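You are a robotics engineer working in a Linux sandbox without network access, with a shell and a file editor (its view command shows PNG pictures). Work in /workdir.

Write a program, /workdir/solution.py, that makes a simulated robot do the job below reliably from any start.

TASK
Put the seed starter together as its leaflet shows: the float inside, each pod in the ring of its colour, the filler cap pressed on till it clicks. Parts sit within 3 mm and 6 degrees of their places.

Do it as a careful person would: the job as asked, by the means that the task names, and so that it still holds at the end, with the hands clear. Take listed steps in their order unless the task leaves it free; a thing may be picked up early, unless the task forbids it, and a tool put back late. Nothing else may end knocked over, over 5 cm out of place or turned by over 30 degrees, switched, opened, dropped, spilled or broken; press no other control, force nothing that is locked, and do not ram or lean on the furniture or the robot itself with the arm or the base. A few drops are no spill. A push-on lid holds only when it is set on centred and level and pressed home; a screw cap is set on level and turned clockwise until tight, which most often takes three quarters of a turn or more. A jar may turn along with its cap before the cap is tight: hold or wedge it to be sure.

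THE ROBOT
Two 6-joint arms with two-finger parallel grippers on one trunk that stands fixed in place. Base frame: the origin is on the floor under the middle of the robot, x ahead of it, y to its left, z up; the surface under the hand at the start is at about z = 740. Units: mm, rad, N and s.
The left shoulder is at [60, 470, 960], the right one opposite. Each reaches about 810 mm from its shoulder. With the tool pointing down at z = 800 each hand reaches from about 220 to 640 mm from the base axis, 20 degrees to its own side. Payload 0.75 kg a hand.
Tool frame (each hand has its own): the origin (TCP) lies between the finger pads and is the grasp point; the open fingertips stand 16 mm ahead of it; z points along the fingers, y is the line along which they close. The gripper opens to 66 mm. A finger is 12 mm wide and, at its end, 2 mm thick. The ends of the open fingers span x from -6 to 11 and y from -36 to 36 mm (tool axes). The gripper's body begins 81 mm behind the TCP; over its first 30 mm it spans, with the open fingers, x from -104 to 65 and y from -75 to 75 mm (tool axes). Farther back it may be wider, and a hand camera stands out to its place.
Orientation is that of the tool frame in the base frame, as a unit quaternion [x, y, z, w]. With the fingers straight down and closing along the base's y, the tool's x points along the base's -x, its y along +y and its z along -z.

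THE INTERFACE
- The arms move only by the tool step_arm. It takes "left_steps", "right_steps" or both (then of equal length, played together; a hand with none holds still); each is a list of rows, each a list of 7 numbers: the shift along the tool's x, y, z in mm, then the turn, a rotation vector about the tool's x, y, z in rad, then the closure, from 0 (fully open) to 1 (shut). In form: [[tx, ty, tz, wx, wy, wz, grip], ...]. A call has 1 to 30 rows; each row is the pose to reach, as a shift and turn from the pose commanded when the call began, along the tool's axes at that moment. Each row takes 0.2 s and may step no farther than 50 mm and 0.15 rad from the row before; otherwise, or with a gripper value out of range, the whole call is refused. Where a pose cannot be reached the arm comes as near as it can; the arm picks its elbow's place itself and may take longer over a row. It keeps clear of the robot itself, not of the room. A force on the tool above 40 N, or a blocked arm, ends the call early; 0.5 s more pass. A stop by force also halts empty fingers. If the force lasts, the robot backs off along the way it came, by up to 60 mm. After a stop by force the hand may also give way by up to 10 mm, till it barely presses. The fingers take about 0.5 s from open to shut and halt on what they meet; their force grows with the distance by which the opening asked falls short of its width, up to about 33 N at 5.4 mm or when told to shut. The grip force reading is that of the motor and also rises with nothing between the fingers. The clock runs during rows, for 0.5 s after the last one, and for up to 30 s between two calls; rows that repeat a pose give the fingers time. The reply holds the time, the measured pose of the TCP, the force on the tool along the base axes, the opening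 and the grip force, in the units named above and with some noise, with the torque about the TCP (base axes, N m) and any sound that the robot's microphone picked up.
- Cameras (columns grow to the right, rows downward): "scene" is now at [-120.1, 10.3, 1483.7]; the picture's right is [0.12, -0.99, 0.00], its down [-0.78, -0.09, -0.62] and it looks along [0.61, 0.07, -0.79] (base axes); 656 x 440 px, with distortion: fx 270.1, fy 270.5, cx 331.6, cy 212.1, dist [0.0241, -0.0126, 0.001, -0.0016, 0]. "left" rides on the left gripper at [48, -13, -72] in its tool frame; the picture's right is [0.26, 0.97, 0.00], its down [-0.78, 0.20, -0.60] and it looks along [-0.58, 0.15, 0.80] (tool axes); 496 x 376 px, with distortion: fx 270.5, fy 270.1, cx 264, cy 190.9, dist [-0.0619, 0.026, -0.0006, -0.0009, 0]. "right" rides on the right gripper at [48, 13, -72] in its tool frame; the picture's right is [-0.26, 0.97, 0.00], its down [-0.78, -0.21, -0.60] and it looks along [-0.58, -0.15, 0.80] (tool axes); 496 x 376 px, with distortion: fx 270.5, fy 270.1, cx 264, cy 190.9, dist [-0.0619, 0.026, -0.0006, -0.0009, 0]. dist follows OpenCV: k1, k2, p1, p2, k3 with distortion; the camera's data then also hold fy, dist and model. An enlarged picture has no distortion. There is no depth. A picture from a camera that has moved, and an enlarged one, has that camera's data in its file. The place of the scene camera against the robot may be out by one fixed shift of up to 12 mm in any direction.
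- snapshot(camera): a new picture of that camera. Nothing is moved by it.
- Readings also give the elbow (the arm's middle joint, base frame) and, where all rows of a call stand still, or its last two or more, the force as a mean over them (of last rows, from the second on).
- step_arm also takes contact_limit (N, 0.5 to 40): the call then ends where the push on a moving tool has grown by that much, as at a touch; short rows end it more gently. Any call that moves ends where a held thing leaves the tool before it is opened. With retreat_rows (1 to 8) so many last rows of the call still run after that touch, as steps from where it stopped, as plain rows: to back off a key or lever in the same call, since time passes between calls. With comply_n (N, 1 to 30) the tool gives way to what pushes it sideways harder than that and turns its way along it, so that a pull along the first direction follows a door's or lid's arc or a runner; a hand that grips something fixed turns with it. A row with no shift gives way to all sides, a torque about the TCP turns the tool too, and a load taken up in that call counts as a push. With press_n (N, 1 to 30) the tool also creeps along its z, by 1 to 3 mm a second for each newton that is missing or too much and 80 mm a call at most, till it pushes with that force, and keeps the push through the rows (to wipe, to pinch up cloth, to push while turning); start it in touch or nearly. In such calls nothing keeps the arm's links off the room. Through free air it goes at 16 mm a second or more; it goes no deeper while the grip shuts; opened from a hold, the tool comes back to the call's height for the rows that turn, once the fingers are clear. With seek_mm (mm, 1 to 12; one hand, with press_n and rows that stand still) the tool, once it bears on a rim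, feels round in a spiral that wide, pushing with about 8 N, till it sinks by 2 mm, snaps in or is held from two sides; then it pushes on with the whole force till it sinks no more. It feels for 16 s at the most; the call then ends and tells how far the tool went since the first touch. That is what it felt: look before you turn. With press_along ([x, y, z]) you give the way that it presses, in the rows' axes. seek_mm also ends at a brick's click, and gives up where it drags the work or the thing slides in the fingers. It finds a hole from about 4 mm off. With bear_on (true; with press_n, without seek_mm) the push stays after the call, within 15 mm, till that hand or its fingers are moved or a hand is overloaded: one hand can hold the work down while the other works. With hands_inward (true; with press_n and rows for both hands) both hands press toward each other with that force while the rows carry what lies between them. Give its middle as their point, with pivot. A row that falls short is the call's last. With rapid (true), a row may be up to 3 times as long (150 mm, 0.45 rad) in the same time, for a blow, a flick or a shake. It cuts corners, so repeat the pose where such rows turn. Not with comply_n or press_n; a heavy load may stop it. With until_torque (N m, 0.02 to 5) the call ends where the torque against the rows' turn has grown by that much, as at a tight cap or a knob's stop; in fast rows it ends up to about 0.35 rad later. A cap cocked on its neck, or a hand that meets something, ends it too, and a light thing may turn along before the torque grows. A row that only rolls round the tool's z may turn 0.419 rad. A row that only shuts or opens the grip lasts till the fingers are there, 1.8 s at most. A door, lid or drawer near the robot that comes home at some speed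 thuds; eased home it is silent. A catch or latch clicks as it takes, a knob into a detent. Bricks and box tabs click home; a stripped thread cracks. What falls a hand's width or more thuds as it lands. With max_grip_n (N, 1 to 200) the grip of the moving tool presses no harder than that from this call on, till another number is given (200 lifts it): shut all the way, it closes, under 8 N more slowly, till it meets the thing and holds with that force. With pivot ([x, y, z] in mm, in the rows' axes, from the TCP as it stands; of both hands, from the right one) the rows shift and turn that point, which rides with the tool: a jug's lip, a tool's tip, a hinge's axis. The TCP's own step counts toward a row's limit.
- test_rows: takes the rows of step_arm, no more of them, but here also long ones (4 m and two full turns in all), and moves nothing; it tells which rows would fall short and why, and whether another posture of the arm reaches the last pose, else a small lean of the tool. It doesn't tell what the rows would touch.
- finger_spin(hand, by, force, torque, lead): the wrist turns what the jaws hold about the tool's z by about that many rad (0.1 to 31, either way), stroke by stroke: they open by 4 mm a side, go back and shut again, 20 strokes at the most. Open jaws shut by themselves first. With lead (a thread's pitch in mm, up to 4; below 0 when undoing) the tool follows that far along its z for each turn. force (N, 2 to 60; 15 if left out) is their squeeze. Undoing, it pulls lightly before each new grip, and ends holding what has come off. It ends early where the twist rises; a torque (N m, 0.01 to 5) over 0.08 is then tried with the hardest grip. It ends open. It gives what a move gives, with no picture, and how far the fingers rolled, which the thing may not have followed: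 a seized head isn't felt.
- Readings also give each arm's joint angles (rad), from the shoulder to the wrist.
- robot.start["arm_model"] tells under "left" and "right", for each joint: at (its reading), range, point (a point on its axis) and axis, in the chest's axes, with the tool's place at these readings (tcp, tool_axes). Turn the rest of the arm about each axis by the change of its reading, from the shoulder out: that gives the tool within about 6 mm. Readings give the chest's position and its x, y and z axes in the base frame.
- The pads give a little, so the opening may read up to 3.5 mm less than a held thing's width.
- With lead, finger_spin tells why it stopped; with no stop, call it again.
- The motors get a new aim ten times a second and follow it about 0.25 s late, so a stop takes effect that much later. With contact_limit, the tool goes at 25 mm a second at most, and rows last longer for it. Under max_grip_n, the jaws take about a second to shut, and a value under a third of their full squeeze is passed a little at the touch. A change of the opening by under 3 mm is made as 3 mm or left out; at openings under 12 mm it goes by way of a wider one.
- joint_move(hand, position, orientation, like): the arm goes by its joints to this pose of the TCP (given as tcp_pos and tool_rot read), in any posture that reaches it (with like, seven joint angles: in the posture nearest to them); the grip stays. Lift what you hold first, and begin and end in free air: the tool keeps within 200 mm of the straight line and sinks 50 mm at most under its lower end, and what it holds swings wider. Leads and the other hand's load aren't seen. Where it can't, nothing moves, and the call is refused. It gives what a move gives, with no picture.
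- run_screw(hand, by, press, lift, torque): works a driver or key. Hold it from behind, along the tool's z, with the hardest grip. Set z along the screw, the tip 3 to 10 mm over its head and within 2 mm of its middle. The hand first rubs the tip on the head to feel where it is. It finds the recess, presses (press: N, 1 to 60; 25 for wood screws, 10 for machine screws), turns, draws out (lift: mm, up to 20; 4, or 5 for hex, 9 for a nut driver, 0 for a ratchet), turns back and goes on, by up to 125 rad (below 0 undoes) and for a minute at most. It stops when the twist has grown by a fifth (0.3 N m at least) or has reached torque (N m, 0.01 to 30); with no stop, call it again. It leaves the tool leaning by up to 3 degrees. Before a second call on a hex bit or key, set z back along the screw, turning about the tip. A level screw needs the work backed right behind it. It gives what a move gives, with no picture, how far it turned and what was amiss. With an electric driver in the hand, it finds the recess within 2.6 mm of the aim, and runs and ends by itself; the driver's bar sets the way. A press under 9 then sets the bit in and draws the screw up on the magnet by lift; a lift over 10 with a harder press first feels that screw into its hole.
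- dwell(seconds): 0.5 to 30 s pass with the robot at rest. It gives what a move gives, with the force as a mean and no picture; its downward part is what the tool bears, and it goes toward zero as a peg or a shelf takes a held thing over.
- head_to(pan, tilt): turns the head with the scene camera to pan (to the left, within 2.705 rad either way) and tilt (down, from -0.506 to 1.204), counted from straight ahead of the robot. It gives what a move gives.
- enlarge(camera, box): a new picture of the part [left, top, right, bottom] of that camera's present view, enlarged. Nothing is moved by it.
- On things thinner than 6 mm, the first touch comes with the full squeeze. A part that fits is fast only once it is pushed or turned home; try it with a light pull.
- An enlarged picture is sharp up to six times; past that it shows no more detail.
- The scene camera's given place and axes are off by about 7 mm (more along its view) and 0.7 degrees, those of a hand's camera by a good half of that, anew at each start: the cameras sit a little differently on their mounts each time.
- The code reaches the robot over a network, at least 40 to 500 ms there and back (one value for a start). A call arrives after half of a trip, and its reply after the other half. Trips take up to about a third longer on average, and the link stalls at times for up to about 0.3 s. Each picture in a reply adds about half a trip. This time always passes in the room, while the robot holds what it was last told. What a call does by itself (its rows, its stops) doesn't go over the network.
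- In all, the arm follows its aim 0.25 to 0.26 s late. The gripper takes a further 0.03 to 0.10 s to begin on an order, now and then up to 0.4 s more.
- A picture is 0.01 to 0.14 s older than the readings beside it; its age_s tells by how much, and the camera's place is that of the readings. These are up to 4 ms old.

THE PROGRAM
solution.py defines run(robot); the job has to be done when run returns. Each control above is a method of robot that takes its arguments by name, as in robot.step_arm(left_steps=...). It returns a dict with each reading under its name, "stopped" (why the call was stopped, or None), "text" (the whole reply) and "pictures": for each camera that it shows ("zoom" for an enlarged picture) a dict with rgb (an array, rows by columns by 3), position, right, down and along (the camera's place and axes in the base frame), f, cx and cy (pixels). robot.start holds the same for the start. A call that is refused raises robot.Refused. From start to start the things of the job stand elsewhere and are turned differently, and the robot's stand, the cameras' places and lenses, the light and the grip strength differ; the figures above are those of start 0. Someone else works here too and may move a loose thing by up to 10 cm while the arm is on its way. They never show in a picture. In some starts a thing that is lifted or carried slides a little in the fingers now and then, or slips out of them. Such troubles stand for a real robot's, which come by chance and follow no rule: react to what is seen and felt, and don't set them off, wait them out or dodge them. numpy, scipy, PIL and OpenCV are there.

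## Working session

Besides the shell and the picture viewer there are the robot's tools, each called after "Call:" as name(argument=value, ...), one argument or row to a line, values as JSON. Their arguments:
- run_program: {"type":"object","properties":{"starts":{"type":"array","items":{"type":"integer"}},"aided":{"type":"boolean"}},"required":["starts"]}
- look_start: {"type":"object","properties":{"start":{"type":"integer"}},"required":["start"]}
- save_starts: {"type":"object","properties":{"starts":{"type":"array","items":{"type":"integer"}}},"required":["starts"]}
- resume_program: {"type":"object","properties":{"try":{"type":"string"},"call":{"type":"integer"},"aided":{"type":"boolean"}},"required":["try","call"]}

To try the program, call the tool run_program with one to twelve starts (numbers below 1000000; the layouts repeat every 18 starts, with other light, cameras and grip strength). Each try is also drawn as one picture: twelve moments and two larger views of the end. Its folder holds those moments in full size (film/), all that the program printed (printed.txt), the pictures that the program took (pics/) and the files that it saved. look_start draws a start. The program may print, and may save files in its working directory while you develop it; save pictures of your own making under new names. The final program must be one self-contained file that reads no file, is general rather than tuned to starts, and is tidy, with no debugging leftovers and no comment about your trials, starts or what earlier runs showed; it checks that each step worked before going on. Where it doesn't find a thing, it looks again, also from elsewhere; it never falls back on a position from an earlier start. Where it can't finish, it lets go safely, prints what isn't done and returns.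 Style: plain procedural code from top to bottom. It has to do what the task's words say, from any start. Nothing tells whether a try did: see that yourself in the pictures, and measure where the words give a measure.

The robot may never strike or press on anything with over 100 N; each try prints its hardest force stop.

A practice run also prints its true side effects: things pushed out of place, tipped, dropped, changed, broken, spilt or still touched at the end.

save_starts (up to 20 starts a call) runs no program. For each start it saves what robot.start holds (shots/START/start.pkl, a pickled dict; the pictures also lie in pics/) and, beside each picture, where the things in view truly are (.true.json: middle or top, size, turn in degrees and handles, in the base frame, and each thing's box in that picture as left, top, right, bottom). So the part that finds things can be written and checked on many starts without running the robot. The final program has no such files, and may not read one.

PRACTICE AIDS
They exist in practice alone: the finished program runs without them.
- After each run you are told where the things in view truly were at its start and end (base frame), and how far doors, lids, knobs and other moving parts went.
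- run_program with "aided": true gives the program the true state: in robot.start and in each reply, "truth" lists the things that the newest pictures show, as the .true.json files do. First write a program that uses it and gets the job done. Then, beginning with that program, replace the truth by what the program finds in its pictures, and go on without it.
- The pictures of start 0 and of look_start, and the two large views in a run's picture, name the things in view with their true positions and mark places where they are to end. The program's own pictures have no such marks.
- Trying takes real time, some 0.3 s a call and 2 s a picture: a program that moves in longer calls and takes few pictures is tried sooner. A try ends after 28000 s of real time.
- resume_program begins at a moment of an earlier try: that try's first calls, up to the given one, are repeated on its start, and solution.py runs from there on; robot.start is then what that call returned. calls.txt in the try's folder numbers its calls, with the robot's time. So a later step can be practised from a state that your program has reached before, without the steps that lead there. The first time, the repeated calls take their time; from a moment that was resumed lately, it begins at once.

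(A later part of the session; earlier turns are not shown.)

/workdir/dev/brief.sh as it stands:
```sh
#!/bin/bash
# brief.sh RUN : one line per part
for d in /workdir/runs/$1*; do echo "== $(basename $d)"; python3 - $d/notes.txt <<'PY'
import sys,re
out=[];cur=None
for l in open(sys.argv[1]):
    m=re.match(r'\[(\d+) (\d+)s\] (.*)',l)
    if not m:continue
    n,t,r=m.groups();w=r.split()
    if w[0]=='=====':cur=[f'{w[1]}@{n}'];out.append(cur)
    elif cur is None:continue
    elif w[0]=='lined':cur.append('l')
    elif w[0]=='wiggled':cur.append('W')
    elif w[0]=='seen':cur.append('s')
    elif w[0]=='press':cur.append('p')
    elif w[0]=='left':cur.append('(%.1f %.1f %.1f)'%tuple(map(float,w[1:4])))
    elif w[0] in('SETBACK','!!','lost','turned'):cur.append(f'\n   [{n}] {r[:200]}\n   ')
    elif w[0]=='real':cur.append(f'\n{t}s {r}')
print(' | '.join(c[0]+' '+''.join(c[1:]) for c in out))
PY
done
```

Call:
run_program(
  starts=[27,41,51,53,56,57,58,59,60,61,62,63],
)

```text
start 27: the program ran to its end; ended at 994 s after 806 calls; force stops 0; side effects: none; picture: runs/025_start27/film.png
truly, at the start (base frame, mm): seed starter tank middle [584.0, 16.0, 782.0], turned -90.0 degrees; level float middle [510.0, -440.0, 790.0], turned -86.0 degrees; grow deck middle [488.0, 351.0, 754.0], turned -92.0 degrees; red seed pod middle [658.0, -277.0, 785.0], turned -92.0 degrees; pod dome middle [407.0, -87.0, 755.0], turned -120.0 degrees; blue seed pod middle [588.0, -343.0, 785.0], turned -92.0 degrees; pod dome middle [336.0, -261.0, 755.0], turned -93.0 degrees; yellow seed pod middle [660.0, -209.0, 785.0], turned -92.0 degrees; pod dome middle [400.0, -333.0, 755.0], turned -66.0 degrees; yellow seed pod middle [590.0, -275.0,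 785.0], turned -92.0 degrees; pod dome middle [458.0, -184.0, 755.0], turned -118.0 degrees; red seed pod middle [592.0, -207.0, 785.0], turned -92.0 degrees; pod dome middle [490.0, -271.0, 755.0], turned -93.0 degrees; blue seed pod middle [656.0, -345.0, 785.0], turned -92.0 degrees; pod dome middle [500.0, -336.0, 755.0], turned -75.0 degrees; lamp post middle [640.0, -409.0, 847.0], turned -92.0 degrees
truly, at the end (base frame, mm): seed starter tank middle [342.0, 25.0, 782.0], turned -88.0 degrees; level float middle [366.0, -73.0, 798.0], turned 46.0 degrees; grow deck middle [322.0, 24.0, 831.0], turned -88.0 degrees; red seed pod middle [279.0, 59.0, 816.0], turned -48.0 degrees; pod dome middle [361.0, 62.0, 852.0], turned 116.0 degrees; blue seed pod middle [362.0, 62.0, 816.0], turned 5.0 degrees; pod dome middle [360.0, 127.0, 851.0], turned -139.0 degrees; yellow seed pod middle [365.0, -3.0, 815.0], turned -120.0 degrees; pod dome middle [277.0, 125.0, 851.0], turned 57.0 degrees; yellow seed pod middle [276.0, 125.0, 815.0], turned -8.0 degrees; pod dome middle [280.0, -8.0, 852.0], turned -72.0 degrees; red seed pod middle [360.0, 128.0, 815.0], turned -96.0 degrees; pod dome middle [366.0, -3.0, 851.0], turned -132.0 degrees; blue seed pod middle [281.0, -7.0, 816.0], turned -34.0 degrees; pod dome middle [279.0, 59.0, 852.0], turned -93.0 degrees; lamp post middle [425.0, 28.0, 883.0], turned -88.0 degrees
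Setback: the right arm was stopped: stopped in row 4 (right hand): the held thing left the tool; the commanded pose is now the measured one
Setback: the right arm was stopped: stopped in row 4 (right hand): the held thing left the tool; the commanded pose is now the measured one
Setback: the dome is not where it was
Setback: the dome has swung in the fingers
Done.

start 41: the program ran to its end; ended at 927 s after 658 calls; force stops 0; side effects: none; picture: runs/025_start41/film.png
truly, at the start (base frame, mm): seed starter tank middle [509.0, 18.0, 782.0], turned -80.0 degrees; level float middle [489.0, -344.0, 790.0], turned -103.0 degrees; grow deck middle [475.0, 383.0, 754.0], turned -84.0 degrees; red seed pod middle [661.0, -284.0, 785.0], turned -88.0 degrees; pod dome middle [428.0, -190.0, 755.0], turned -96.0 degrees; blue seed pod middle [595.0, -355.0, 785.0], turned -88.0 degrees; pod dome middle [449.0, -256.0, 755.0], turned -100.0 degrees; yellow seed pod middle [658.0, -216.0, 785.0], turned -88.0 degrees; pod dome middle [331.0, -339.0, 755.0], turned -63.0 degrees; yellow seed pod middle [593.0, -287.0, 785.0], turned -88.0 degrees; pod dome middle [519.0, -193.0, 755.0], turned -96.0 degrees; red seed pod middle [590.0, -219.0, 785.0], turned -88.0 degrees; pod dome middle [522.0, -268.0, 755.0], turned -96.0 degrees; blue seed pod middle [663.0, -352.0, 785.0], turned -88.0 degrees; pod dome middle [428.0, -323.0, 755.0], turned -76.0 degrees; lamp post middle [652.0, -417.0, 847.0], turned -88.0 degrees
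truly, at the end (base frame, mm): seed starter tank middle [331.0, 23.0, 782.0], turned -89.0 degrees; level float middle [356.0, -77.0, 798.0], turned 97.0 degrees; grow deck middle [313.0, 23.0, 831.0], turned -88.0 degrees; red seed pod middle [270.0, 58.0, 816.0], turned 35.0 degrees; pod dome middle [270.0, 58.0, 852.0], turned -146.0 degrees; blue seed pod middle [354.0, 61.0, 816.0], turned -70.0 degrees; pod dome middle [355.0, 61.0, 852.0], turned -129.0 degrees; yellow seed pod middle [356.0, -5.0, 815.0], turned -17.0 degrees; pod dome middle [352.0, 127.0, 851.0], turned -102.0 degrees; yellow seed pod middle [268.0, 125.0, 815.0], turned 29.0 degrees; pod dome middle [272.0, -7.0, 852.0], turned -84.0 degrees; red seed pod middle [352.0, 127.0, 815.0], turned 108.0 degrees; pod dome middle [356.0, -5.0, 851.0], turned -44.0 degrees; blue seed pod middle [272.0, -7.0, 816.0], turned -66.0 degrees; pod dome middle [267.0, 126.0, 851.0], turned -94.0 degrees; lamp post middle [415.0, 25.0, 883.0], turned -89.0 degrees
Done.

start 51: the program ran to its end; ended at 1044 s after 911 calls; force stops 0; side effects: none; picture: runs/025_start51/film.png
truly, at the start (base frame, mm): seed starter tank middle [530.0, 15.0, 782.0], turned -89.0 degrees; level float middle [506.0, -431.0, 790.0], turned -71.0 degrees; grow deck middle [359.0, 337.0, 754.0], turned -74.0 degrees; red seed pod middle [671.0, -299.0, 785.0], turned -88.0 degrees; pod dome middle [454.0, -194.0, 755.0], turned -100.0 degrees; blue seed pod middle [606.0, -370.0, 785.0], turned -88.0 degrees; pod dome middle [388.0, -217.0, 755.0], turned -76.0 degrees; yellow seed pod middle [669.0, -232.0, 785.0], turned -88.0 degrees; pod dome middle [393.0, -298.0, 755.0], turned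 -117.0 degrees; yellow seed pod middle [603.0, -302.0, 785.0], turned -88.0 degrees; pod dome middle [520.0, -177.0, 755.0], turned -80.0 degrees; red seed pod middle [601.0, -234.0, 785.0], turned -88.0 degrees; pod dome middle [517.0, -269.0, 755.0], turned -99.0 degrees; blue seed pod middle [674.0, -367.0, 785.0], turned -88.0 degrees; pod dome middle [520.0, -347.0, 755.0], turned -122.0 degrees; lamp post middle [662.0, -432.0, 847.0], turned -88.0 degrees
truly, at the end (base frame, mm): seed starter tank middle [344.0, 14.0, 782.0], turned -88.0 degrees; level float middle [367.0, -85.0, 798.0], turned 51.0 degrees; grow deck middle [324.0, 13.0, 831.0], turned -88.0 degrees; red seed pod middle [280.0, 48.0, 816.0], turned -58.0 degrees; pod dome middle [280.0, 48.0, 852.0], turned -136.0 degrees; blue seed pod middle [365.0, 51.0, 816.0], turned 12.0 degrees; pod dome middle [279.0, 114.0, 851.0], turned -114.0 degrees; yellow seed pod middle [368.0, -15.0, 815.0], turned -105.0 degrees; pod dome middle [361.0, 116.0, 851.0], turned -158.0 degrees; yellow seed pod middle [278.0, 114.0, 815.0], turned -38.0 degrees; pod dome middle [284.0, -18.0, 852.0], turned -89.0 degrees; red seed pod middle [361.0, 117.0, 815.0], turned -19.0 degrees; pod dome middle [367.0, -16.0, 851.0], turned -45.0 degrees; blue seed pod middle [284.0, -18.0, 816.0], turned -36.0 degrees; pod dome middle [364.0, 51.0, 852.0], turned -12.0 degrees; lamp post middle [427.0, 17.0, 883.0], turned -88.0 degrees
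Setback: the dome does not sit right
Setback: the post does not go in
Setback: the post does not go home
Done.

start 53: the program ran to its end; ended at 1222 s after 773 calls; force stops 0; side effects: none; picture: runs/025_start53/film.png
truly, at the start (base frame, mm): seed starter tank middle [528.0, 16.0, 782.0], turned -95.0 degrees; level float middle [507.0, -451.0, 790.0], turned -77.0 degrees; grow deck middle [382.0, 343.0, 754.0], turned -92.0 degrees; red seed pod middle [666.0, -293.0, 785.0], turned -90.0 degrees; pod dome middle [347.0, -62.0, 755.0], turned -81.0 degrees; blue seed pod middle [598.0, -361.0, 785.0], turned -90.0 degrees; pod dome middle [390.0, -200.0, 755.0], turned -98.0 degrees; yellow seed pod middle [667.0, -225.0, 785.0], turned -90.0 degrees; pod dome middle [453.0, -330.0, 755.0], turned -82.0 degrees; yellow seed pod middle [598.0, -293.0, 785.0], turned -90.0 degrees; pod dome middle [507.0, -176.0, 755.0], turned -86.0 degrees; red seed pod middle [599.0, -225.0, 785.0], turned -90.0 degrees; pod dome middle [519.0, -250.0, 755.0], turned -65.0 degrees; blue seed pod middle [666.0, -361.0, 785.0], turned -90.0 degrees; pod dome middle [518.0, -352.0, 755.0], turned -88.0 degrees; lamp post middle [651.0, -425.0, 847.0], turned -90.0 degrees
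truly, at the end (base frame, mm): seed starter tank middle [319.0, 15.0, 782.0], turned -87.0 degrees; level float middle [344.0, -85.0, 798.0], turned -34.0 degrees; grow deck middle [300.0, 14.0, 831.0], turned -87.0 degrees; red seed pod middle [257.0, 49.0, 816.0], turned -69.0 degrees; pod dome middle [338.0, 118.0, 851.0], turned -144.0 degrees; blue seed pod middle [340.0, 53.0, 816.0], turned -9.0 degrees; pod dome middle [341.0, 53.0, 852.0], turned -142.0 degrees; yellow seed pod middle [344.0, -13.0, 815.0], turned 42.0 degrees; pod dome middle [254.0, 114.0, 851.0], turned 16.0 degrees; yellow seed pod middle [254.0, 115.0, 815.0], turned -42.0 degrees; pod dome middle [259.0, -17.0, 852.0], turned -114.0 degrees; red seed pod middle [337.0, 119.0, 815.0], turned -25.0 degrees; pod dome middle [344.0, -14.0, 851.0], turned 15.0 degrees; blue seed pod middle [260.0, -17.0, 816.0], turned -32.0 degrees; pod dome middle [258.0, 49.0, 852.0], turned -5.0 degrees; lamp post middle [402.0, 19.0, 883.0], turned -87.0 degrees
Setback: the dome is not where it was
Setback: the lamp has swung in the fingers
Done.

start 56: the program ran to its end; ended at 784 s after 704 calls; force stops 0; side effects: none; picture: runs/025_start56/film.png
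truly, at the start (base frame, mm): seed starter tank middle [531.0, 20.0, 782.0], turned -94.0 degrees; level float middle [459.0, -356.0, 790.0], turned -73.0 degrees; grow deck middle [467.0, 386.0, 754.0], turned -88.0 degrees; red seed pod middle [676.0, -254.0, 785.0], turned -90.0 degrees; pod dome middle [440.0, -172.0, 755.0], turned -81.0 degrees; blue seed pod middle [608.0, -321.0, 785.0], turned -90.0 degrees; pod dome middle [349.0, -248.0, 755.0], turned -82.0 degrees; yellow seed pod middle [677.0, -186.0, 785.0], turned -90.0 degrees; pod dome middle [360.0, -343.0, 755.0], turned -69.0 degrees; yellow seed pod middle [608.0, -253.0, 785.0], turned -90.0 degrees; pod dome middle [511.0, -199.0, 755.0], turned -84.0 degrees; red seed pod middle [609.0, -185.0, 785.0], turned -90.0 degrees; pod dome middle [468.0, -265.0, 755.0], turned -75.0 degrees; blue seed pod middle [676.0, -322.0, 785.0], turned -90.0 degrees; pod dome middle [535.0, -351.0, 755.0], turned -118.0 degrees; lamp post middle [661.0, -385.0, 847.0], turned -90.0 degrees
truly, at the end (base frame, mm): seed starter tank middle [322.0, 19.0, 782.0], turned -88.0 degrees; level float middle [345.0, -80.0, 798.0], turned 129.0 degrees; grow deck middle [302.0, 17.0, 831.0], turned -88.0 degrees; red seed pod middle [259.0, 52.0, 816.0], turned -51.0 degrees; pod dome middle [260.0, 52.0, 852.0], turned -111.0 degrees; blue seed pod middle [342.0, 55.0, 816.0], turned 11.0 degrees; pod dome middle [257.0, 118.0, 851.0], turned -109.0 degrees; yellow seed pod middle [344.0, -12.0, 815.0], turned 12.0 degrees; pod dome middle [341.0, 120.0, 851.0], turned -98.0 degrees; yellow seed pod middle [257.0, 119.0, 815.0], turned -49.0 degrees; pod dome middle [261.0, -13.0, 852.0], turned -40.0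 degrees; red seed pod middle [341.0, 121.0, 815.0], turned -29.0 degrees; pod dome middle [343.0, 56.0, 852.0], turned -104.0 degrees; blue seed pod middle [260.0, -14.0, 816.0], turned -39.0 degrees; pod dome middle [344.0, -12.0, 851.0], turned -37.0 degrees; lamp post middle [405.0, 20.0, 883.0], turned -88.0 degrees
Done.

start 57: the program ran to its end; ended at 877 s after 765 calls; force stops 0; side effects: none; picture: runs/025_start57/film.png
truly, at the start (base frame, mm): seed starter tank middle [538.0, 21.0, 782.0], turned -100.0 degrees; level float middle [516.0, -430.0, 790.0], turned -67.0 degrees; grow deck middle [406.0, 370.0, 754.0], turned -73.0 degrees; red seed pod middle [677.0, -266.0, 785.0], turned -91.0 degrees; pod dome middle [337.0, -78.0, 755.0], turned -71.0 degrees; blue seed pod middle [608.0, -333.0, 785.0], turned -91.0 degrees; pod dome middle [360.0, -180.0, 755.0], turned -64.0 degrees; yellow seed pod middle [678.0, -198.0, 785.0], turned -91.0 degrees; pod dome middle [388.0, -302.0, 755.0], turned -75.0 degrees; yellow seed pod middle [609.0, -265.0, 785.0], turned -91.0 degrees; pod dome middle [483.0, -197.0, 755.0], turned -92.0 degrees; red seed pod middle [610.0, -197.0, 785.0], turned -91.0 degrees; pod dome middle [484.0, -269.0, 755.0], turned -86.0 degrees; blue seed pod middle [676.0, -334.0, 785.0], turned -91.0 degrees; pod dome middle [515.0, -334.0, 755.0], turned -72.0 degrees; lamp post middle [661.0, -398.0, 847.0], turned -91.0 degrees
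truly, at the end (base frame, mm): seed starter tank middle [326.0, 10.0, 782.0], turned -85.0 degrees; level float middle [355.0, -88.0, 798.0], turned -24.0 degrees; grow deck middle [307.0, 8.0, 831.0], turned -85.0 degrees; red seed pod middle [262.0, 41.0, 816.0], turned -30.0 degrees; pod dome middle [257.0, 107.0, 851.0], turned 11.0 degrees; blue seed pod middle [346.0, 48.0, 816.0], turned 70.0 degrees; pod dome middle [346.0, 47.0, 852.0], turned -104.0 degrees; yellow seed pod middle [351.0, -18.0, 815.0], turned -171.0 degrees; pod dome middle [340.0, 113.0, 851.0], turned 22.0 degrees; yellow seed pod middle [257.0, 107.0, 815.0], turned -25.0 degrees; pod dome middle [268.0, -24.0, 852.0], turned -80.0 degrees; red seed pod middle [340.0, 114.0, 815.0], turned -93.0 degrees; pod dome middle [261.0, 40.0, 852.0], turned -3.0 degrees; blue seed pod middle [268.0, -24.0, 816.0], turned -33.0 degrees; pod dome middle [351.0, -17.0, 851.0], turned 13.0 degrees; lamp post middle [409.0, 16.0, 883.0], turned -85.0 degrees
Setback: the lamp has swung in the fingers
Done.

start 58: the program ran to its end; ended at 886 s after 743 calls; force stops 0; side effects: none; picture: runs/025_start58/film.png
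truly, at the start (base frame, mm): seed starter tank middle [497.0, 13.0, 782.0], turned -87.0 degrees; level float middle [532.0, -433.0, 790.0], turned -97.0 degrees; grow deck middle [466.0, 345.0, 754.0], turned -78.0 degrees; red seed pod middle [667.0, -302.0, 785.0], turned -92.0 degrees; pod dome middle [391.0, -197.0, 755.0], turned -81.0 degrees; blue seed pod middle [597.0, -368.0, 785.0], turned -92.0 degrees; pod dome middle [457.0, -213.0, 755.0], turned -89.0 degrees; yellow seed pod middle [669.0, -234.0, 785.0], turned -92.0 degrees; pod dome middle [414.0, -329.0, 755.0], turned -61.0 degrees; yellow seed pod middle [599.0, -300.0, 785.0], turned -92.0 degrees; pod dome middle [520.0, -183.0, 755.0], turned -95.0 degrees; red seed pod middle [602.0, -232.0, 785.0], turned -92.0 degrees; pod dome middle [519.0, -252.0, 755.0], turned -100.0 degrees; blue seed pod middle [665.0, -370.0, 785.0], turned -92.0 degrees; pod dome middle [515.0, -352.0, 755.0], turned -82.0 degrees; lamp post middle [649.0, -434.0, 847.0], turned -92.0 degrees
truly, at the end (base frame, mm): seed starter tank middle [344.0, 13.0, 782.0], turned -88.0 degrees; level float middle [369.0, -87.0, 798.0], turned 126.0 degrees; grow deck middle [324.0, 11.0, 831.0], turned -88.0 degrees; red seed pod middle [281.0, 45.0, 816.0], turned -49.0 degrees; pod dome middle [279.0, 113.0, 851.0], turned -139.0 degrees; blue seed pod middle [365.0, 49.0, 816.0], turned 23.0 degrees; pod dome middle [282.0, 46.0, 852.0], turned -138.0 degrees; yellow seed pod middle [367.0, -16.0, 815.0], turned -103.0 degrees; pod dome middle [362.0, 117.0, 851.0], turned 51.0 degrees; yellow seed pod middle [278.0, 112.0, 815.0], turned -107.0 degrees; pod dome middle [283.0, -20.0, 852.0], turned -106.0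 degrees; red seed pod middle [362.0, 116.0, 815.0], turned -98.0 degrees; pod dome middle [367.0, -16.0, 851.0], turned -135.0 degrees; blue seed pod middle [283.0, -20.0, 816.0], turned -31.0 degrees; pod dome middle [365.0, 49.0, 852.0], turned -90.0 degrees; lamp post middle [429.0, 17.0, 883.0], turned -86.0 degrees
Setback: the lamp is not where it was
Setback: no lamp can be taken to its place
Setback: no lamp can be taken to its place
Setback: no lamp can be taken to its place
Setback: no lamp can be taken to its place
Setback: no lamp can be taken to its place
Setback: no lamp can be taken to its place
Setback: no lamp can be taken to its place
Setback: no lamp can be taken to its place
Setback: no lamp can be taken to its place
Setback: no lamp can be taken to its place
Setback: no lamp can be taken to its place
Setback: no lamp can be taken to its place
Setback: no lamp can be taken to its place
Setback: no lamp can be taken to its place
Setback: no lamp can be taken to its place
Setback: no lamp can be taken to its place
Setback: no lamp can be taken to its place
Setback: no lamp can be taken to its place
Setback: no lamp can be taken to its place
Setback: no lamp can be taken to its place
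Setback: no lamp can be taken to its place
Setback: no lamp can be taken to its place
Setback: no lamp can be taken to its place
Not done: lamp

start 59: the program ran to its end; ended at 1342 s after 958 calls; force stops 0; side effects: none; picture: runs/025_start59/film.png
truly, at the start (base frame, mm): seed starter tank middle [509.0, 18.0, 782.0], turned -80.0 degrees; level float middle [489.0, -344.0, 790.0], turned -103.0 degrees; grow deck middle [475.0, 383.0, 754.0], turned -84.0 degrees; red seed pod middle [661.0, -284.0, 785.0], turned -88.0 degrees; pod dome middle [428.0, -190.0, 755.0], turned -96.0 degrees; blue seed pod middle [595.0, -355.0, 785.0], turned -88.0 degrees; pod dome middle [449.0, -256.0, 755.0], turned -100.0 degrees; yellow seed pod middle [658.0, -216.0, 785.0], turned -88.0 degrees; pod dome middle [331.0, -339.0, 755.0], turned -63.0 degrees; yellow seed pod middle [593.0, -287.0, 785.0], turned -88.0 degrees; pod dome middle [519.0, -193.0, 755.0], turned -96.0 degrees; red seed pod middle [590.0, -219.0, 785.0], turned -88.0 degrees; pod dome middle [522.0, -268.0, 755.0], turned -96.0 degrees; blue seed pod middle [663.0, -352.0, 785.0], turned -88.0 degrees; pod dome middle [428.0, -323.0, 755.0], turned -76.0 degrees; lamp post middle [652.0, -417.0, 847.0], turned -88.0 degrees
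truly, at the end (base frame, mm): seed starter tank middle [327.0, 27.0, 782.0], turned -89.0 degrees; level float middle [350.0, -73.0, 798.0], turned 97.0 degrees; grow deck middle [308.0, 27.0, 831.0], turned -89.0 degrees; red seed pod middle [265.0, 63.0, 816.0], turned -26.0 degrees; pod dome middle [264.0, 63.0, 852.0], turned -142.0 degrees; blue seed pod middle [349.0, 65.0, 816.0], turned 29.0 degrees; pod dome middle [349.0, 65.0, 852.0], turned -132.0 degrees; yellow seed pod middle [350.0, -1.0, 815.0], turned 32.0 degrees; pod dome middle [346.0, 132.0, 851.0], turned -106.0 degrees; yellow seed pod middle [264.0, 128.0, 815.0], turned -33.0 degrees; pod dome middle [267.0, -3.0, 852.0], turned -57.0 degrees; red seed pod middle [347.0, 131.0, 815.0], turned 8.0 degrees; pod dome middle [350.0, -2.0, 851.0], turned -45.0 degrees; blue seed pod middle [267.0, -3.0, 816.0], turned -10.0 degrees; pod dome middle [264.0, 128.0, 851.0], turned -94.0 degrees; lamp post middle [411.0, 28.0, 883.0], turned -89.0 degrees
Setback: the tank is not where it was
Setback: the right arm was stopped: stopped in row 5 (right hand): the held thing left the tool; the commanded pose is now the measured one
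Setback: the lamp has swung in the fingers
Setback: the lamp has swung in the fingers
Setback: the lamp has swung in the fingers
Done.

start 60: the program ran to its end; ended at 931 s after 691 calls; force stops 0; side effects: none; picture: runs/025_start60/film.png
truly, at the start (base frame, mm): seed starter tank middle [529.0, 25.0, 782.0], turned -89.0 degrees; level float middle [531.0, -279.0, 790.0], turned -77.0 degrees; grow deck middle [430.0, 360.0, 754.0], turned -98.0 degrees; red seed pod middle [667.0, -242.0, 785.0], turned -90.0 degrees; pod dome middle [334.0, -90.0, 755.0], turned -126.0 degrees; blue seed pod middle [599.0, -310.0, 785.0], turned -90.0 degrees; pod dome middle [454.0, -269.0, 755.0], turned -92.0 degrees; yellow seed pod middle [667.0, -174.0, 785.0], turned -90.0 degrees; pod dome middle [351.0, -353.0, 755.0], turned -76.0 degrees; yellow seed pod middle [599.0, -242.0, 785.0], turned -90.0 degrees; pod dome middle [508.0, -193.0, 755.0], turned -109.0 degrees; red seed pod middle [599.0, -174.0, 785.0], turned -90.0 degrees; pod dome middle [389.0, -176.0, 755.0], turned -68.0 degrees; blue seed pod middle [667.0, -310.0, 785.0], turned -90.0 degrees; pod dome middle [520.0, -352.0, 755.0], turned -87.0 degrees; lamp post middle [653.0, -374.0, 847.0], turned -90.0 degrees
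truly, at the end (base frame, mm): seed starter tank middle [333.0, 21.0, 782.0], turned -88.0 degrees; level float middle [358.0, -78.0, 798.0], turned -44.0 degrees; grow deck middle [313.0, 19.0, 831.0], turned -88.0 degrees; red seed pod middle [270.0, 55.0, 816.0], turned -49.0 degrees; pod dome middle [267.0, 121.0, 851.0], turned -174.0 degrees; blue seed pod middle [354.0, 58.0, 816.0], turned 12.0 degrees; pod dome middle [271.0, 55.0, 852.0], turned -111.0 degrees; yellow seed pod middle [356.0, -8.0, 815.0], turned -119.0 degrees; pod dome middle [351.0, 124.0, 851.0], turned 36.0 degrees; yellow seed pod middle [267.0, 120.0, 815.0], turned -49.0 degrees; pod dome middle [273.0, -12.0, 852.0], turned -95.0 degrees; red seed pod middle [351.0, 124.0, 815.0], turned -28.0 degrees; pod dome middle [354.0, 59.0, 852.0], turned -104.0 degrees; blue seed pod middle [272.0, -12.0, 816.0], turned -58.0 degrees; pod dome middle [356.0, -8.0, 851.0], turned -103.0 degrees; lamp post middle [416.0, 25.0, 883.0], turned -88.0 degrees
Done.

start 61: the program ran to its end; ended at 1119 s after 675 calls; force stops 0; side effects: none; picture: runs/025_start61/film.png
truly, at the start (base frame, mm): seed starter tank middle [539.0, 35.0, 782.0], turned -89.0 degrees; level float middle [498.0, -439.0, 790.0], turned -89.0 degrees; grow deck middle [411.0, 359.0, 754.0], turned -95.0 degrees; red seed pod middle [656.0, -271.0, 785.0], turned -88.0 degrees; pod dome middle [322.0, -133.0, 755.0], turned -73.0 degrees; blue seed pod middle [591.0, -342.0, 785.0], turned -88.0 degrees; pod dome middle [371.0, -282.0, 755.0], turned -63.0 degrees; yellow seed pod middle [653.0, -204.0, 785.0], turned -88.0 degrees; pod dome middle [349.0, -204.0, 755.0], turned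 -114.0 degrees; yellow seed pod middle [588.0, -274.0, 785.0], turned -88.0 degrees; pod dome middle [505.0, -166.0, 755.0], turned -84.0 degrees; red seed pod middle [585.0, -206.0, 785.0], turned -88.0 degrees; pod dome middle [495.0, -258.0, 755.0], turned -67.0 degrees; blue seed pod middle [658.0, -339.0, 785.0], turned -88.0 degrees; pod dome middle [506.0, -344.0, 755.0], turned -93.0 degrees; lamp post middle [647.0, -404.0, 847.0], turned -88.0 degrees
truly, at the end (base frame, mm): seed starter tank middle [330.0, 27.0, 782.0], turned -88.0 degrees; level float middle [354.0, -71.0, 798.0], turned -65.0 degrees; grow deck middle [311.0, 26.0, 831.0], turned -88.0 degrees; red seed pod middle [268.0, 62.0, 816.0], turned -100.0 degrees; pod dome middle [353.0, 65.0, 852.0], turned -131.0 degrees; blue seed pod middle [353.0, 64.0, 816.0], turned -17.0 degrees; pod dome middle [350.0, 131.0, 851.0], turned -103.0 degrees; yellow seed pod middle [354.0, -1.0, 815.0], turned 11.0 degrees; pod dome middle [279.0, 133.0, 852.0], turned -177.0 degrees; yellow seed pod middle [266.0, 128.0, 815.0], turned -70.0 degrees; pod dome middle [270.0, -4.0, 852.0], turned -73.0 degrees; red seed pod middle [350.0, 130.0, 815.0], turned 17.0 degrees; pod dome middle [354.0, -1.0, 851.0], turned -18.0 degrees; blue seed pod middle [271.0, -4.0, 816.0], turned -4.0 degrees; pod dome middle [268.0, 62.0, 852.0], turned -30.0 degrees; lamp post middle [413.0, 29.0, 883.0], turned -88.0 degrees
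Done.

start 62: the program ran to its end; ended at 844 s after 650 calls; force stops 0; side effects: none; picture: runs/025_start62/film.png
truly, at the start (base frame, mm): seed starter tank middle [569.0, 34.0, 782.0], turned -95.0 degrees; level float middle [512.0, -439.0, 790.0], turned -94.0 degrees; grow deck middle [434.0, 373.0, 754.0], turned -87.0 degrees; red seed pod middle [663.0, -277.0, 785.0], turned -87.0 degrees; pod dome middle [358.0, -180.0, 755.0], turned -104.0 degrees; blue seed pod middle [599.0, -348.0, 785.0], turned -87.0 degrees; pod dome middle [425.0, -252.0, 755.0], turned -120.0 degrees; yellow seed pod middle [659.0, -209.0, 785.0], turned -87.0 degrees; pod dome middle [342.0, -306.0, 755.0], turned -97.0 degrees; yellow seed pod middle [595.0, -280.0, 785.0], turned -87.0 degrees; pod dome middle [471.0, -165.0, 755.0], turned -59.0 degrees; red seed pod middle [591.0, -213.0, 785.0], turned -87.0 degrees; pod dome middle [509.0, -253.0, 755.0], turned -109.0 degrees; blue seed pod middle [666.0, -345.0, 785.0], turned -87.0 degrees; pod dome middle [445.0, -335.0, 755.0], turned -88.0 degrees; lamp post middle [656.0, -409.0, 847.0], turned -87.0 degrees
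truly, at the end (base frame, mm): seed starter tank middle [327.0, 25.0, 782.0], turned -88.0 degrees; level float middle [350.0, -75.0, 798.0], turned 128.0 degrees; grow deck middle [307.0, 24.0, 831.0], turned -88.0 degrees; red seed pod middle [264.0, 59.0, 816.0], turned -45.0 degrees; pod dome middle [348.0, 62.0, 852.0], turned -152.0 degrees; blue seed pod middle [348.0, 61.0, 816.0], turned 11.0 degrees; pod dome middle [263.0, 59.0, 852.0], turned -38.0 degrees; yellow seed pod middle [350.0, -5.0, 815.0], turned 27.0 degrees; pod dome middle [346.0, 129.0, 851.0], turned -135.0 degrees; yellow seed pod middle [262.0, 126.0, 815.0], turned -38.0 degrees; pod dome middle [265.0, -8.0, 852.0], turned -31.0 degrees; red seed pod middle [346.0, 129.0, 815.0], turned -27.0 degrees; pod dome middle [349.0, -5.0, 851.0], turned -73.0 degrees; blue seed pod middle [266.0, -7.0, 816.0], turned -30.0 degrees; pod dome middle [262.0, 127.0, 851.0], turned -104.0 degrees; lamp post middle [410.0, 27.0, 883.0], turned -88.0 degrees
Done.

start 63: the program ran to its end; ended at 1097 s after 743 calls; force stops 0; side effects: none; picture: runs/025_start63/film.png
truly, at the start (base frame, mm): seed starter tank middle [584.0, 16.0, 782.0], turned -90.0 degrees; level float middle [510.0, -440.0, 790.0], turned -86.0 degrees; grow deck middle [488.0, 351.0, 754.0], turned -92.0 degrees; red seed pod middle [658.0, -277.0, 785.0], turned -92.0 degrees; pod dome middle [407.0, -87.0, 755.0], turned -120.0 degrees; blue seed pod middle [588.0, -343.0, 785.0], turned -92.0 degrees; pod dome middle [336.0, -261.0, 755.0], turned -93.0 degrees; yellow seed pod middle [660.0, -209.0, 785.0], turned -92.0 degrees; pod dome middle [400.0, -333.0, 755.0], turned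 -66.0 degrees; yellow seed pod middle [590.0, -275.0, 785.0], turned -92.0 degrees; pod dome middle [458.0, -184.0, 755.0], turned -118.0 degrees; red seed pod middle [592.0, -207.0, 785.0], turned -92.0 degrees; pod dome middle [490.0, -271.0, 755.0], turned -93.0 degrees; blue seed pod middle [656.0, -345.0, 785.0], turned -92.0 degrees; pod dome middle [500.0, -336.0, 755.0], turned -75.0 degrees; lamp post middle [640.0, -409.0, 847.0], turned -92.0 degrees
truly, at the end (base frame, mm): seed starter tank middle [331.0, 24.0, 782.0], turned -89.0 degrees; level float middle [355.0, -76.0, 798.0], turned 134.0 degrees; grow deck middle [313.0, 24.0, 831.0], turned -89.0 degrees; red seed pod middle [270.0, 59.0, 816.0], turned -53.0 degrees; pod dome middle [353.0, 61.0, 852.0], turned 111.0 degrees; blue seed pod middle [354.0, 61.0, 816.0], turned 13.0 degrees; pod dome middle [354.0, 128.0, 851.0], turned -5.0 degrees; yellow seed pod middle [355.0, -4.0, 815.0], turned -108.0 degrees; pod dome middle [270.0, 126.0, 851.0], turned 55.0 degrees; yellow seed pod middle [269.0, 126.0, 815.0], turned -107.0 degrees; pod dome middle [272.0, -6.0, 852.0], turned -6.0 degrees; red seed pod middle [353.0, 127.0, 815.0], turned -95.0 degrees; pod dome middle [355.0, -5.0, 851.0], turned -135.0 degrees; blue seed pod middle [271.0, -6.0, 816.0], turned -24.0 degrees; pod dome middle [270.0, 59.0, 852.0], turned -97.0 degrees; lamp post middle [415.0, 24.0, 883.0], turned -89.0 degrees
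Done.
```

```bash
cd /workdir; dev/brief.sh 025 | cut -c1-420 | head -120
```

```text
== 025_start27
float@20  | float@56  | float@74 lls(1.3 0.3 0.2) | deck@113 ls(0.7 0.2 0.2) | cap@146 lsp
   [177] !! step_arm None (heard: snap)
   p(0.4 0.0 0.3) | pod@188 ls(1.2 -0.4 1.1) | pod@224 ls(0.6 -0.7 0.7) | pod@255 
   [264] !! step_arm stopped in row 4 (right hand): the held thing left the tool; the commanded pose is now the measured one (stopped in row 4 (right hand): the held thing left the tool; the commanded pose is 
   
   [264] SETBACK the right arm was stopped: stopped in row 4 (right hand): the held thing left the tool; the commanded pose is now the measured one
    | pod@273 ls(0.8 -0.8 0.3) | pod@304 ls(0.8 -1.1 0.1) | pod@335 ls(0.5 -1.5 0.5) | pod@366 
   [375] !! step_arm stopped in row 4 (right hand): the held thing left the tool; the commanded pose is now the measured one (stopped in row 4 (right hand): the held thing left the tool; the commanded pose is 
   
   [375] SETBACK the right arm was stopped: stopped in row 4 (right hand): the held thing left the tool; the commanded pose is now the measured one
    | pod@384 ls(0.7 -1.5 0.6) | dome@420 
   [422] SETBACK the dome is not where it was
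   
   [429] lost dome 0.00
    | dome@429 ls(1.9 -0.4 3.0) | dome@466 ls(1.7 -0.8 2.6) | dome@499 lls(0.9 -1.0 4.1) | dome@537 ls(0.7 -1.2 3.2) | dome@574 ls(2.1 -0.5 0.4) | dome@608 l
   [624] SETBACK the dome has swung in the fingers
    | dome@632  | dome@645 llls(0.6 -1.4 3.3) | post@688 lss(0.4 0.1 0.4) | lamp@739 llls(0.3 1.0 2.1)
993s real 1416.88 cpu 205.70
== 025_start41
float@20  | float@54 ls(1.2 1.4 0.8) | deck@88 ls(0.3 0.1 0.5) | cap@121 lspp
   [151] !! step_arm None (heard: snap)
   p(0.4 -0.3 0.5) | pod@162 ls(0.6 -0.4 0.7) | pod@194 ls(0.5 -0.8 0.2) | pod@225 ls(1.0 -0.4 0.7) | pod@256 ls(0.3 -0.7 0.5) | pod@288 ls(0.9 -2.0 0.7) | pod@324 ls(0.8 -0.5 1.1) | dome@355 ls(0.9 -0.7 2.5) | dome@391 ls(0.7 -0.7 1.8) | dome@429 ls(1.1 -1.1 2.5) | dome@461 ls(1.5 -0.2 3.0) | dome@494 ls(2.2 -0.1 3.0) | dome@526 ls(1.3 -0.2 1.5) | post@559 lls(0.4 0.9 0.3) | lamp@607 lls(0.9 -0.8 1.4)
924s real 1240.59 cpu 135.08
== 025_start51
float@20  | float@57 lls(1.0 -0.7 1.2) | deck@98 lls(1.0 -0.1 0.6) | cap@138 ls
   [168] !! step_arm None (heard: snap)
   (0.4 0.0 0.3) | pod@179 ls(1.3 -0.3 0.8) | pod@215 ls(0.7 -0.8 0.3) | pod@246 ls(1.2 -0.6 0.6) | pod@277 ls(0.4 -0.8 0.5) | pod@308 ls(0.3 -1.4 0.5) | pod@339 ls(0.4 -1.2 0.6) | dome@370 ls(1.5 -0.3 3.0) | dome@407 ls(1.8 -0.1 3.6) | dome@443 ls(1.5 -0.5 3.5) | dome@475 ls(1.1 -0.5 4.8) | dome@509 ls(3.1 1.2 0.9)
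   [535] SETBACK the dome does not sit right
    | dome@542 lllls(2.5 0.5 0.5) | dome@589 ls(1.3 0.5 0.7) | post@621 llllWlWlWllWllllllWlW
   [769] SETBACK the post does not go in
    | post@778 lWsss
   [806] SETBACK the post does not go home
    | post@815 lllss(0.5 -0.2 1.7) | lamp@867 ls(0.8 0.8 1.8)
1043s real 1697.09 cpu 236.09
== 025_start53
float@20 
   [32] SETBACK the dome is not where it was
   
   [39] lost dome 0.02
    | float@39  | float@64  | float@82 ls(1.4 0.3 0.5) | deck@118 llss(1.4 0.0 0.2) | cap@157 ls
   [188] !! step_arm None (heard: snap)
   (0.5 -0.0 0.3) | pod@199 ls(1.0 -0.6 0.7) | pod@232 ls(0.5 -1.2 0.2) | pod@263 ls(1.2 -0.8 0.7) | pod@295 ls(0.4 -1.1 0.3) | pod@326 ls(1.6 -0.9 0.6) | pod@359 ls(0.7 -1.5 0.4) | dome@390 lls(1.3 -0.8 0.6) | dome@429 ls(0.8 -0.8 1.1) | dome@466 ls(1.4 -0.8 2.6) | dome@499 ls(2.1 0.6 3.2) | dome@539 ls(2.3 0.0 0.4) | dome@573 ls(1.6 0.1 0.6) | post@607 llls(0.1 0.7 0.2) | lamp@666 llss
   [709] SETBACK the lamp has swung in the fingers
    | lamp@718  | lamp@731 ls(0.3 1.7 1.2)
1218s real 1591.04 cpu 166.16
== 025_start56
float@20  | float@54 lls(1.0 1.9 0.4) | deck@92 lllls(0.7 0.2 0.4) | cap@149 lWs
   [181] !! step_arm None (heard: snap)
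   (0.3 -0.1 0.7) | pod@192 ls(0.5 -0.4 0.6) | pod@226 ls(0.5 -0.8 0.2) | pod@261 ls(1.3 -0.4 0.7) | pod@292 ls(0.5 -0.7 0.2) | pod@323 ls(1.0 -0.6 0.3) | pod@356 ls(0.8 -0.8 0.8) | dome@388 llls(1.5 -1.3 1.2) | dome@439 ls(0.8 -0.3 2.7) | dome@477 ls(0.7 -1.2 3.5) | dome@511 ls(1.9 -0.2 2.8) | dome@547 ls(2.0 -0.3 2.2) | dome@581 ls(0.9 -1.0 2.9) | post@615 ls(0.2 -0.1 0.3) | lamp@660 ls(0.1 1.0 1.6)
784s real 1120.00 cpu 133.30
== 025_start57
float@20  | float@60  | float@80 ls(0.7 0.1 0.4) | deck@116 lls(0.2 0.2 0.1) | cap@158 lWs
   [188] !! step_arm None (heard: snap)
   (0.2 0.1 0.5) | pod@199 ls(0.8 -0.3 1.0) | pod@233 ls(0.5 -0.9 0.4) | pod@266 ls(0.4 -0.7 1.0) | pod@298 ls(0.6 -1.1 0.2) | pod@335 ls(1.2 -1.2 2.4) | pod@368 ls(0.5 -1.6 0.8) | dome@400 ls(1.1 -1.3 2.0) | dome@435 ls(0.6 -0.2 2.0) | dome@474 ls(0.8 -1.4 2.6) | dome@510 ls(1.4 -0.2 3.7) | dome@543 ls(1.3 -0.5 1.6) | dome@578 llWss(1.6 -0.4 1.4) | post@627 ls(0.3 0.2 0.3) | lamp@669 lss
   [701] SETBACK the lamp has swung in the fingers
    | lamp@710  | lamp@723 ls(0.3 1.1 1.4)
876s real 1272.78 cpu 142.63
== 025_start58
float@20  | float@52 ls(1.3 1.5 0.6) | deck@90 ls(0.7 0.2 0.4) | cap@127 ls
   [155] !! step_arm None (heard: snap)
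   p(0.3 -0.1 0.8) | pod@166 ls(0.5 -0.3 0.3) | pod@198 ls(0.7 -0.5 0.0) | pod@229 ls(0.9 -0.3 0.3) | pod@260 ls(0.5 -0.6 0.1) | pod@292 ls(0.4 -0.9 0.2) | pod@323 ls(0.6 -0.8 0.6) | dome@356 ls(1.2 -1.1 1.8) | dome@391 ls(0.6 -0.5 1.4) | dome@423 ls(0.9 -1.2 3.0) | dome@457 ls(1.6 -0.1 2.3) | dome@493 ls(1.9 0.1 2.0) | dome@525 ls(1.2 -0.3 1.8) | post@558 ls(0.4 0.3 0.6) | lamp@600 
   [604] SETBACK the lamp is not where it was
   
   [611] lost lamp 0.03
    | lamp@611 
   [611] SETBACK no lamp can be taken to its place
    | lamp@617 
   [617] SETBACK no lamp can be taken to its place
    | lamp@623 
   [623] SETBACK no lamp can be taken to its place
    | lamp@629 
   [629] SETBACK no lamp can be taken to its place
    | lamp@635 
   [635] SETBACK no lamp can be taken to its place
    | lamp@641 
   [641] SETBACK no lamp can be taken to its place
    | lamp@647 
   [647] SETBACK no lamp can be taken to its place
    | lamp@653 
   [653] SETBACK no lamp can be taken to its place
    | lamp@659 
   [659] SETBACK no lamp can be taken to its place
    | lamp@665 
   [665] SETBACK no lamp can be taken to its place
    | lamp@671 
   [671] SETBACK no lamp can be taken to its place
    | lamp@677 
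   [677] SETBACK no lamp can be taken to its place
    | lamp@683 
   [683] SETBACK no lamp can be taken to its place
    | lamp@689 
   [689] SETBACK no lamp can be taken to its place
    | lamp@695 
   [695] SETBACK no lamp can be taken to its place
    | lamp@701 
   [701] SETBACK no lamp can be taken to its place
    | lamp@707 
   [707] SETBACK no lamp can be taken to its place
    | lamp@713 
   [713] SETBACK no lamp can be taken to its place
    | lamp@719 
   [719] SETBACK no lamp can be taken to its place
    | lamp@725 
   [725] SETBACK no lamp can be taken to its place
    | lamp@731 
   [731] SETBACK no lamp can be taken to its place
    | lamp@737 
   [737] SETBACK no lamp can be taken to its place
    | lamp@743 
   [743] SETBACK no lamp can be taken to its place
   
796s real 1207.99 cpu 157.88
== 025_start59
float@20 
   [36] SETBACK the tank is not where it was
    | float@43  | float@62 llWs(1.3 1.8 0.6) | deck@110 ls(0.8 0.2 0.3) | cap@148 lsp
   [178] !! step_arm None (heard: snap)
   p(0.3 0.1 0.6) | pod@189 ls(0.4 -0.3 0.1) | pod@226 ls(0.9 -0.5 0.2) | pod@261 ls(1.1 -0.4 0.3) | pod@294 
   [305] !! step_arm stopped in row 5 (right hand): the held thing left the tool; the commanded pose is now the measured one (stopped in row 5 (right hand): the held thing left the tool; the commanded pose is 
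```

View /workdir/runs/025_start58/film.png

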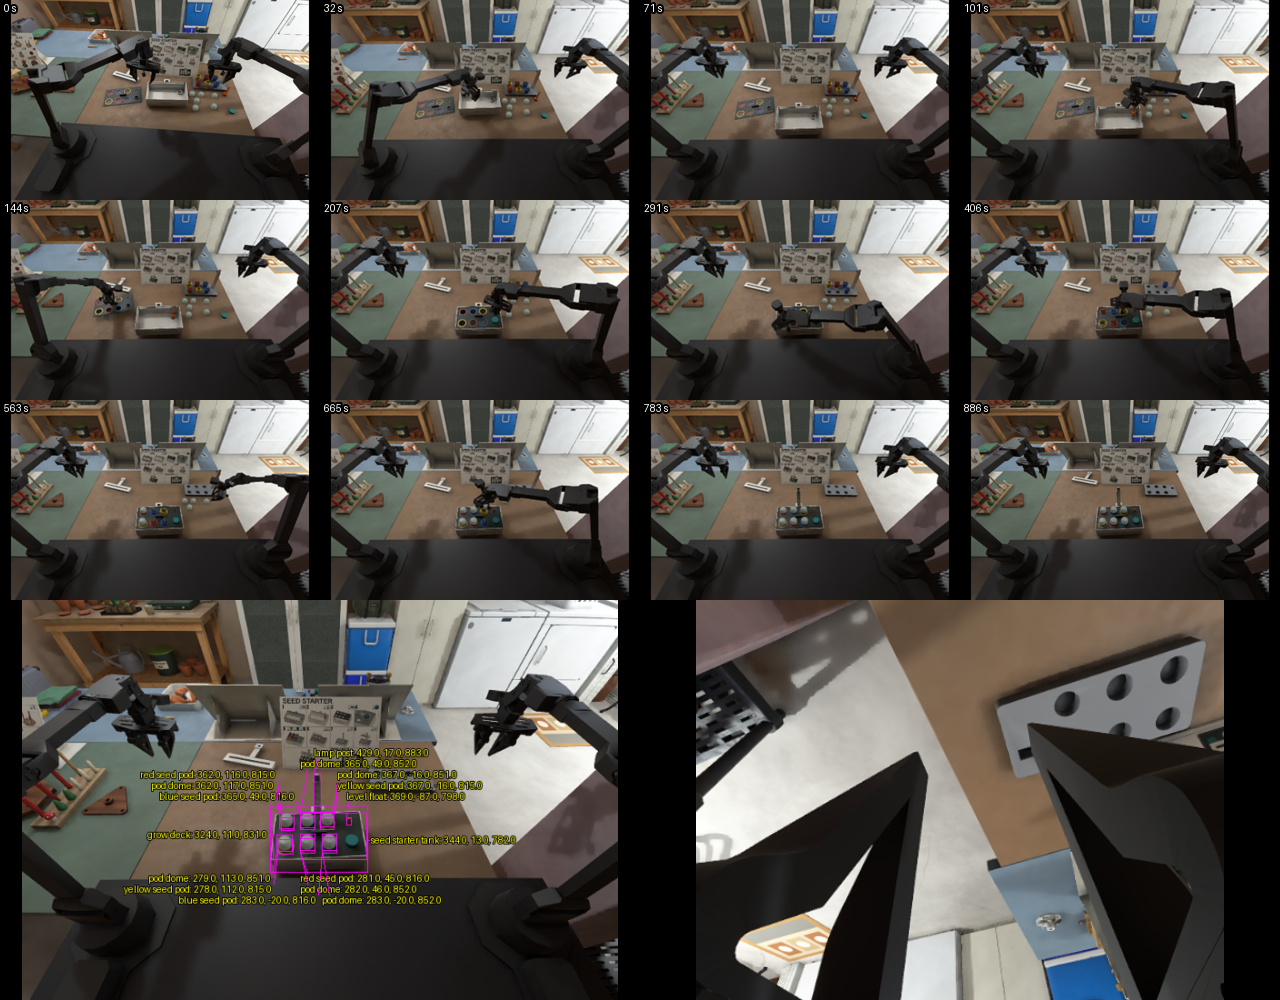

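```bash
cd /workdir; awk -F'[][ ]' '$2>=598 && $2<=625' runs/025_start58/notes.txt | cut -c1-260; dev/brief.sh 025 | cut -c1-900 | sed -n '120,170p'
```

```text
[600 783s] state 600
[600 783s] ===== lamp
[600 783s] plan lamp [662.4 383.5 739.1] [318.4 14.9 959.7] 6.00 left 0 30.00
[600 783s] travel left [679.6 378.2 814.0] height 814.04 spare 0 (254 34)
[602 788s] locate 8 [2.8 0.7] [9.9 0.2 -8.8 0.6 0.1 -1.0] 0.55 185
[602 788s] look_at lamp [1.5 0.7 -4.4 0.2 0.4 -0.1] [-4.3 -0.8 0.6 -0.1 -0.3 0.5] ((0.53 184) (0.00 0))
[604 791s] locate 8 [1.9 0.6] [-2.8 -1.0 -8.0 0.9 0.0 -1.0] 0.27 119
[604 791s] look_at lamp [-1.0 2.6 -2.9 0.5 0.3 -0.2] [3.3 -9.6 0.9 -0.3 -0.3 1.2] ((0.26 117) (0.00 0))
[604 791s] SETBACK the lamp is not where it was
[604 791s] travel left [461.6 476.4 1039.8] height 787.42 spare 0 (11 256)
[611 796s] lost lamp 0.03
[611 796s] found lamp [747.4 336.7 739.8] [0.0 0.0 1.0] -15.39 0.92 208 0.72 False
[611 796s] state 611
[611 796s] ===== lamp
[611 796s] SETBACK no lamp can be taken to its place
[617 796s] state 617
[617 796s] ===== lamp
[617 796s] SETBACK no lamp can be taken to its place
[623 796s] state 623
[623 796s] ===== lamp
[623 796s] SETBACK no lamp can be taken to its place
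   [305] !! step_arm stopped in row 5 (right hand): the held thing left the tool; the commanded pose is now the measured one (stopped in row 5 (right hand): the held thing left the tool; the commanded pose is 
   
   [305] SETBACK the right arm was stopped: stopped in row 5 (right hand): the held thing left the tool; the commanded pose is now the measured one
    | pod@314 ls(0.5 -0.8 0.4) | pod@346 ls(0.9 -0.6 0.2) | pod@381 ls(0.3 -1.2 0.6) | dome@413 ls(1.7 -0.8 2.2) | dome@450 ls(1.5 -0.3 2.0) | dome@484 lls(1.1 -1.1 3.0) | dome@526 ls(1.6 -0.3 2.7) | dome@560 ls(1.9 -0.8 2.3) | dome@592 ls(1.1 -0.8 2.4) | post@626 ls(0.4 -0.1 0.6) | lamp@670 llll
   [732] SETBACK the lamp has swung in the fingers
    | lamp@741  | lamp@755 l
   [781] SETBACK the lamp has swung in the fingers
    | lamp@790  | lamp@806 llllll
   [885] SETBACK the lamp has swung in the fingers
    | lamp@894  | lamp@909 ls(0.6 -0.6 1.7)
1338s real 1728.24 cpu 172.58
== 025_start60
float@20  | float@56  | float@74 ls(0.9 0.9 0.6) | deck@107 lls(0.5 0.2 0.2) | cap@148 lWsp
   [181] !! step_arm None (heard: snap)
   p(0.4 -0.3 0.5) | pod@192 ls(0.6 -0.5 0.4) | pod@223 ls(0.3 -1.1 0.3) | pod@255 ls(0.6 -0.7 0.6) | pod@287 ls(0.3 -0.6 0.4) | pod@320 ls(0.4 -1.6 0.7) | pod@354 ls(0.8 -0.9 0.7) | dome@388 ls(1.5 -0.8 2.1) | dome@425 ls(0.5 -0.6 1.3) | dome@462 lls(1.3 -0.9 2.5) | dome@508 ls(2.3 0.2 1.9) | dome@540 ls(0.8 -0.7 1.8) | dome@572 ls(1.5 0.1 1.5) | post@605 lls(0.4 0.1 1.6) | lamp@651 ls(1.2 0.9 1.6)
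928s real 1235.96 cpu 141.98
== 025_start61
float@20  | float@57  | float@76 ls(1.1 -0.2 0.3) | deck@107 ls(0.4 0.2 0.5) | cap@144 lspp
   [174] !! step_arm None (heard: snap)
   p(0.3 -0.2 0.5) | pod@185 ls(0.5 -0.3 0.5) | pod@216 ls(0.8 -0.3 0.5) | pod@251 ls(1.3 -0.2 0.5) | pod@284 ls(0.5 -0.6 0.1) | pod@315 ls(1.1 -0.6 0.3) | pod@346 ls(0.4 -0.9 0.4) | dome@378 ls(1.1 -1.0 1.7) | dome@416 ls(0.7 -0.3 2.2) | dome@449 ls(1.0 -1.3 2.2) | dome@484 ls(1.3 -0.6 3.8) | dome@519 lss(2.2 -0.7 2.2) | dome@555 ls(0.8 -1.2 2.4) | post@587 ls(0.3 0.7 0.3) | lamp@632 ls(0.5 -1.0 1.7)
1114s real 1396.70 cpu 128.71
== 025_start62
float@20  | float@52 ls(1.5 1.2 0.5) | deck@84 ls(0.5 0.1 0.4) | cap@120 lsp
   [152] !! step_arm None (heard: snap)
   p(0.3 -0.1 0.7) | pod@163 ls(0.1 -0.4 0.6) | pod@196 ls(0.5 -0.8 0.2) | pod@228 ls(1.3 -0.4 0.5) | pod@259 ls(0.5 -0.7 0.2) | pod@294 ls(0.6 -0.5 0.2) | pod@327 ls(0.5 -0.9 0.7) | dome@358 ls(0.7 -1.3 2.1) | dome@395 ls(0.9 -0.3 1.8) | dome@431 ls(1.1 -0.9 3.2) | dome@465 ls(1.9 0.1 2.5) | dome@497 ls(2.6 0.2 1.5) | dome@533 ls(0.7 -1.3 3.3) | post@565 ls(2.0 -0.4 0.3) | lamp@607 ls(0.3 1.5 1.5)
842s real 1120.84 cpu 117.30
== 025_start63
float@20  | float@57  | float@78 ls(0.4 1.5 0.4) | deck@113 lls(0.6 0.2 0.3) | cap@155 llWspp
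   [190] !! step_arm None (heard: snap)
   p(0.3 -0.1 0.6) | pod@201 ls(0.3 -0.3 0.4) | pod@234 ls(0.3 -0.6 0.1) | pod@269 ls(0.9 -0.5 0.4) | pod@301 ls(0.6 -0.7 0.2) | pod@332 ls(0.3 -1.1 0.4) | pod@363 ls(0.6 -0.9 0.8) | dome@394 lls(0.8 0.4 2.1) | dome@435 ls(0.7 -0.1 1.1) | dome@471 ls(1.1 -1.1 3.1) | dome@503 ls(0.5 -0.1 2.6) | dome@537 ls(1.5 -0.0 2.6)
   [574] lost from its seat dome 0.22 0.92
    | dome@574 ls(1.1 -1.9 1.3) | dome@611 ls(1.1 -1.2 2.1) | post@646 ls(0.4 0.3 1.1) | lamp@691 lls(0.6 -0.6 1.6)
1094s real 1385.04 cpu 149.35
```

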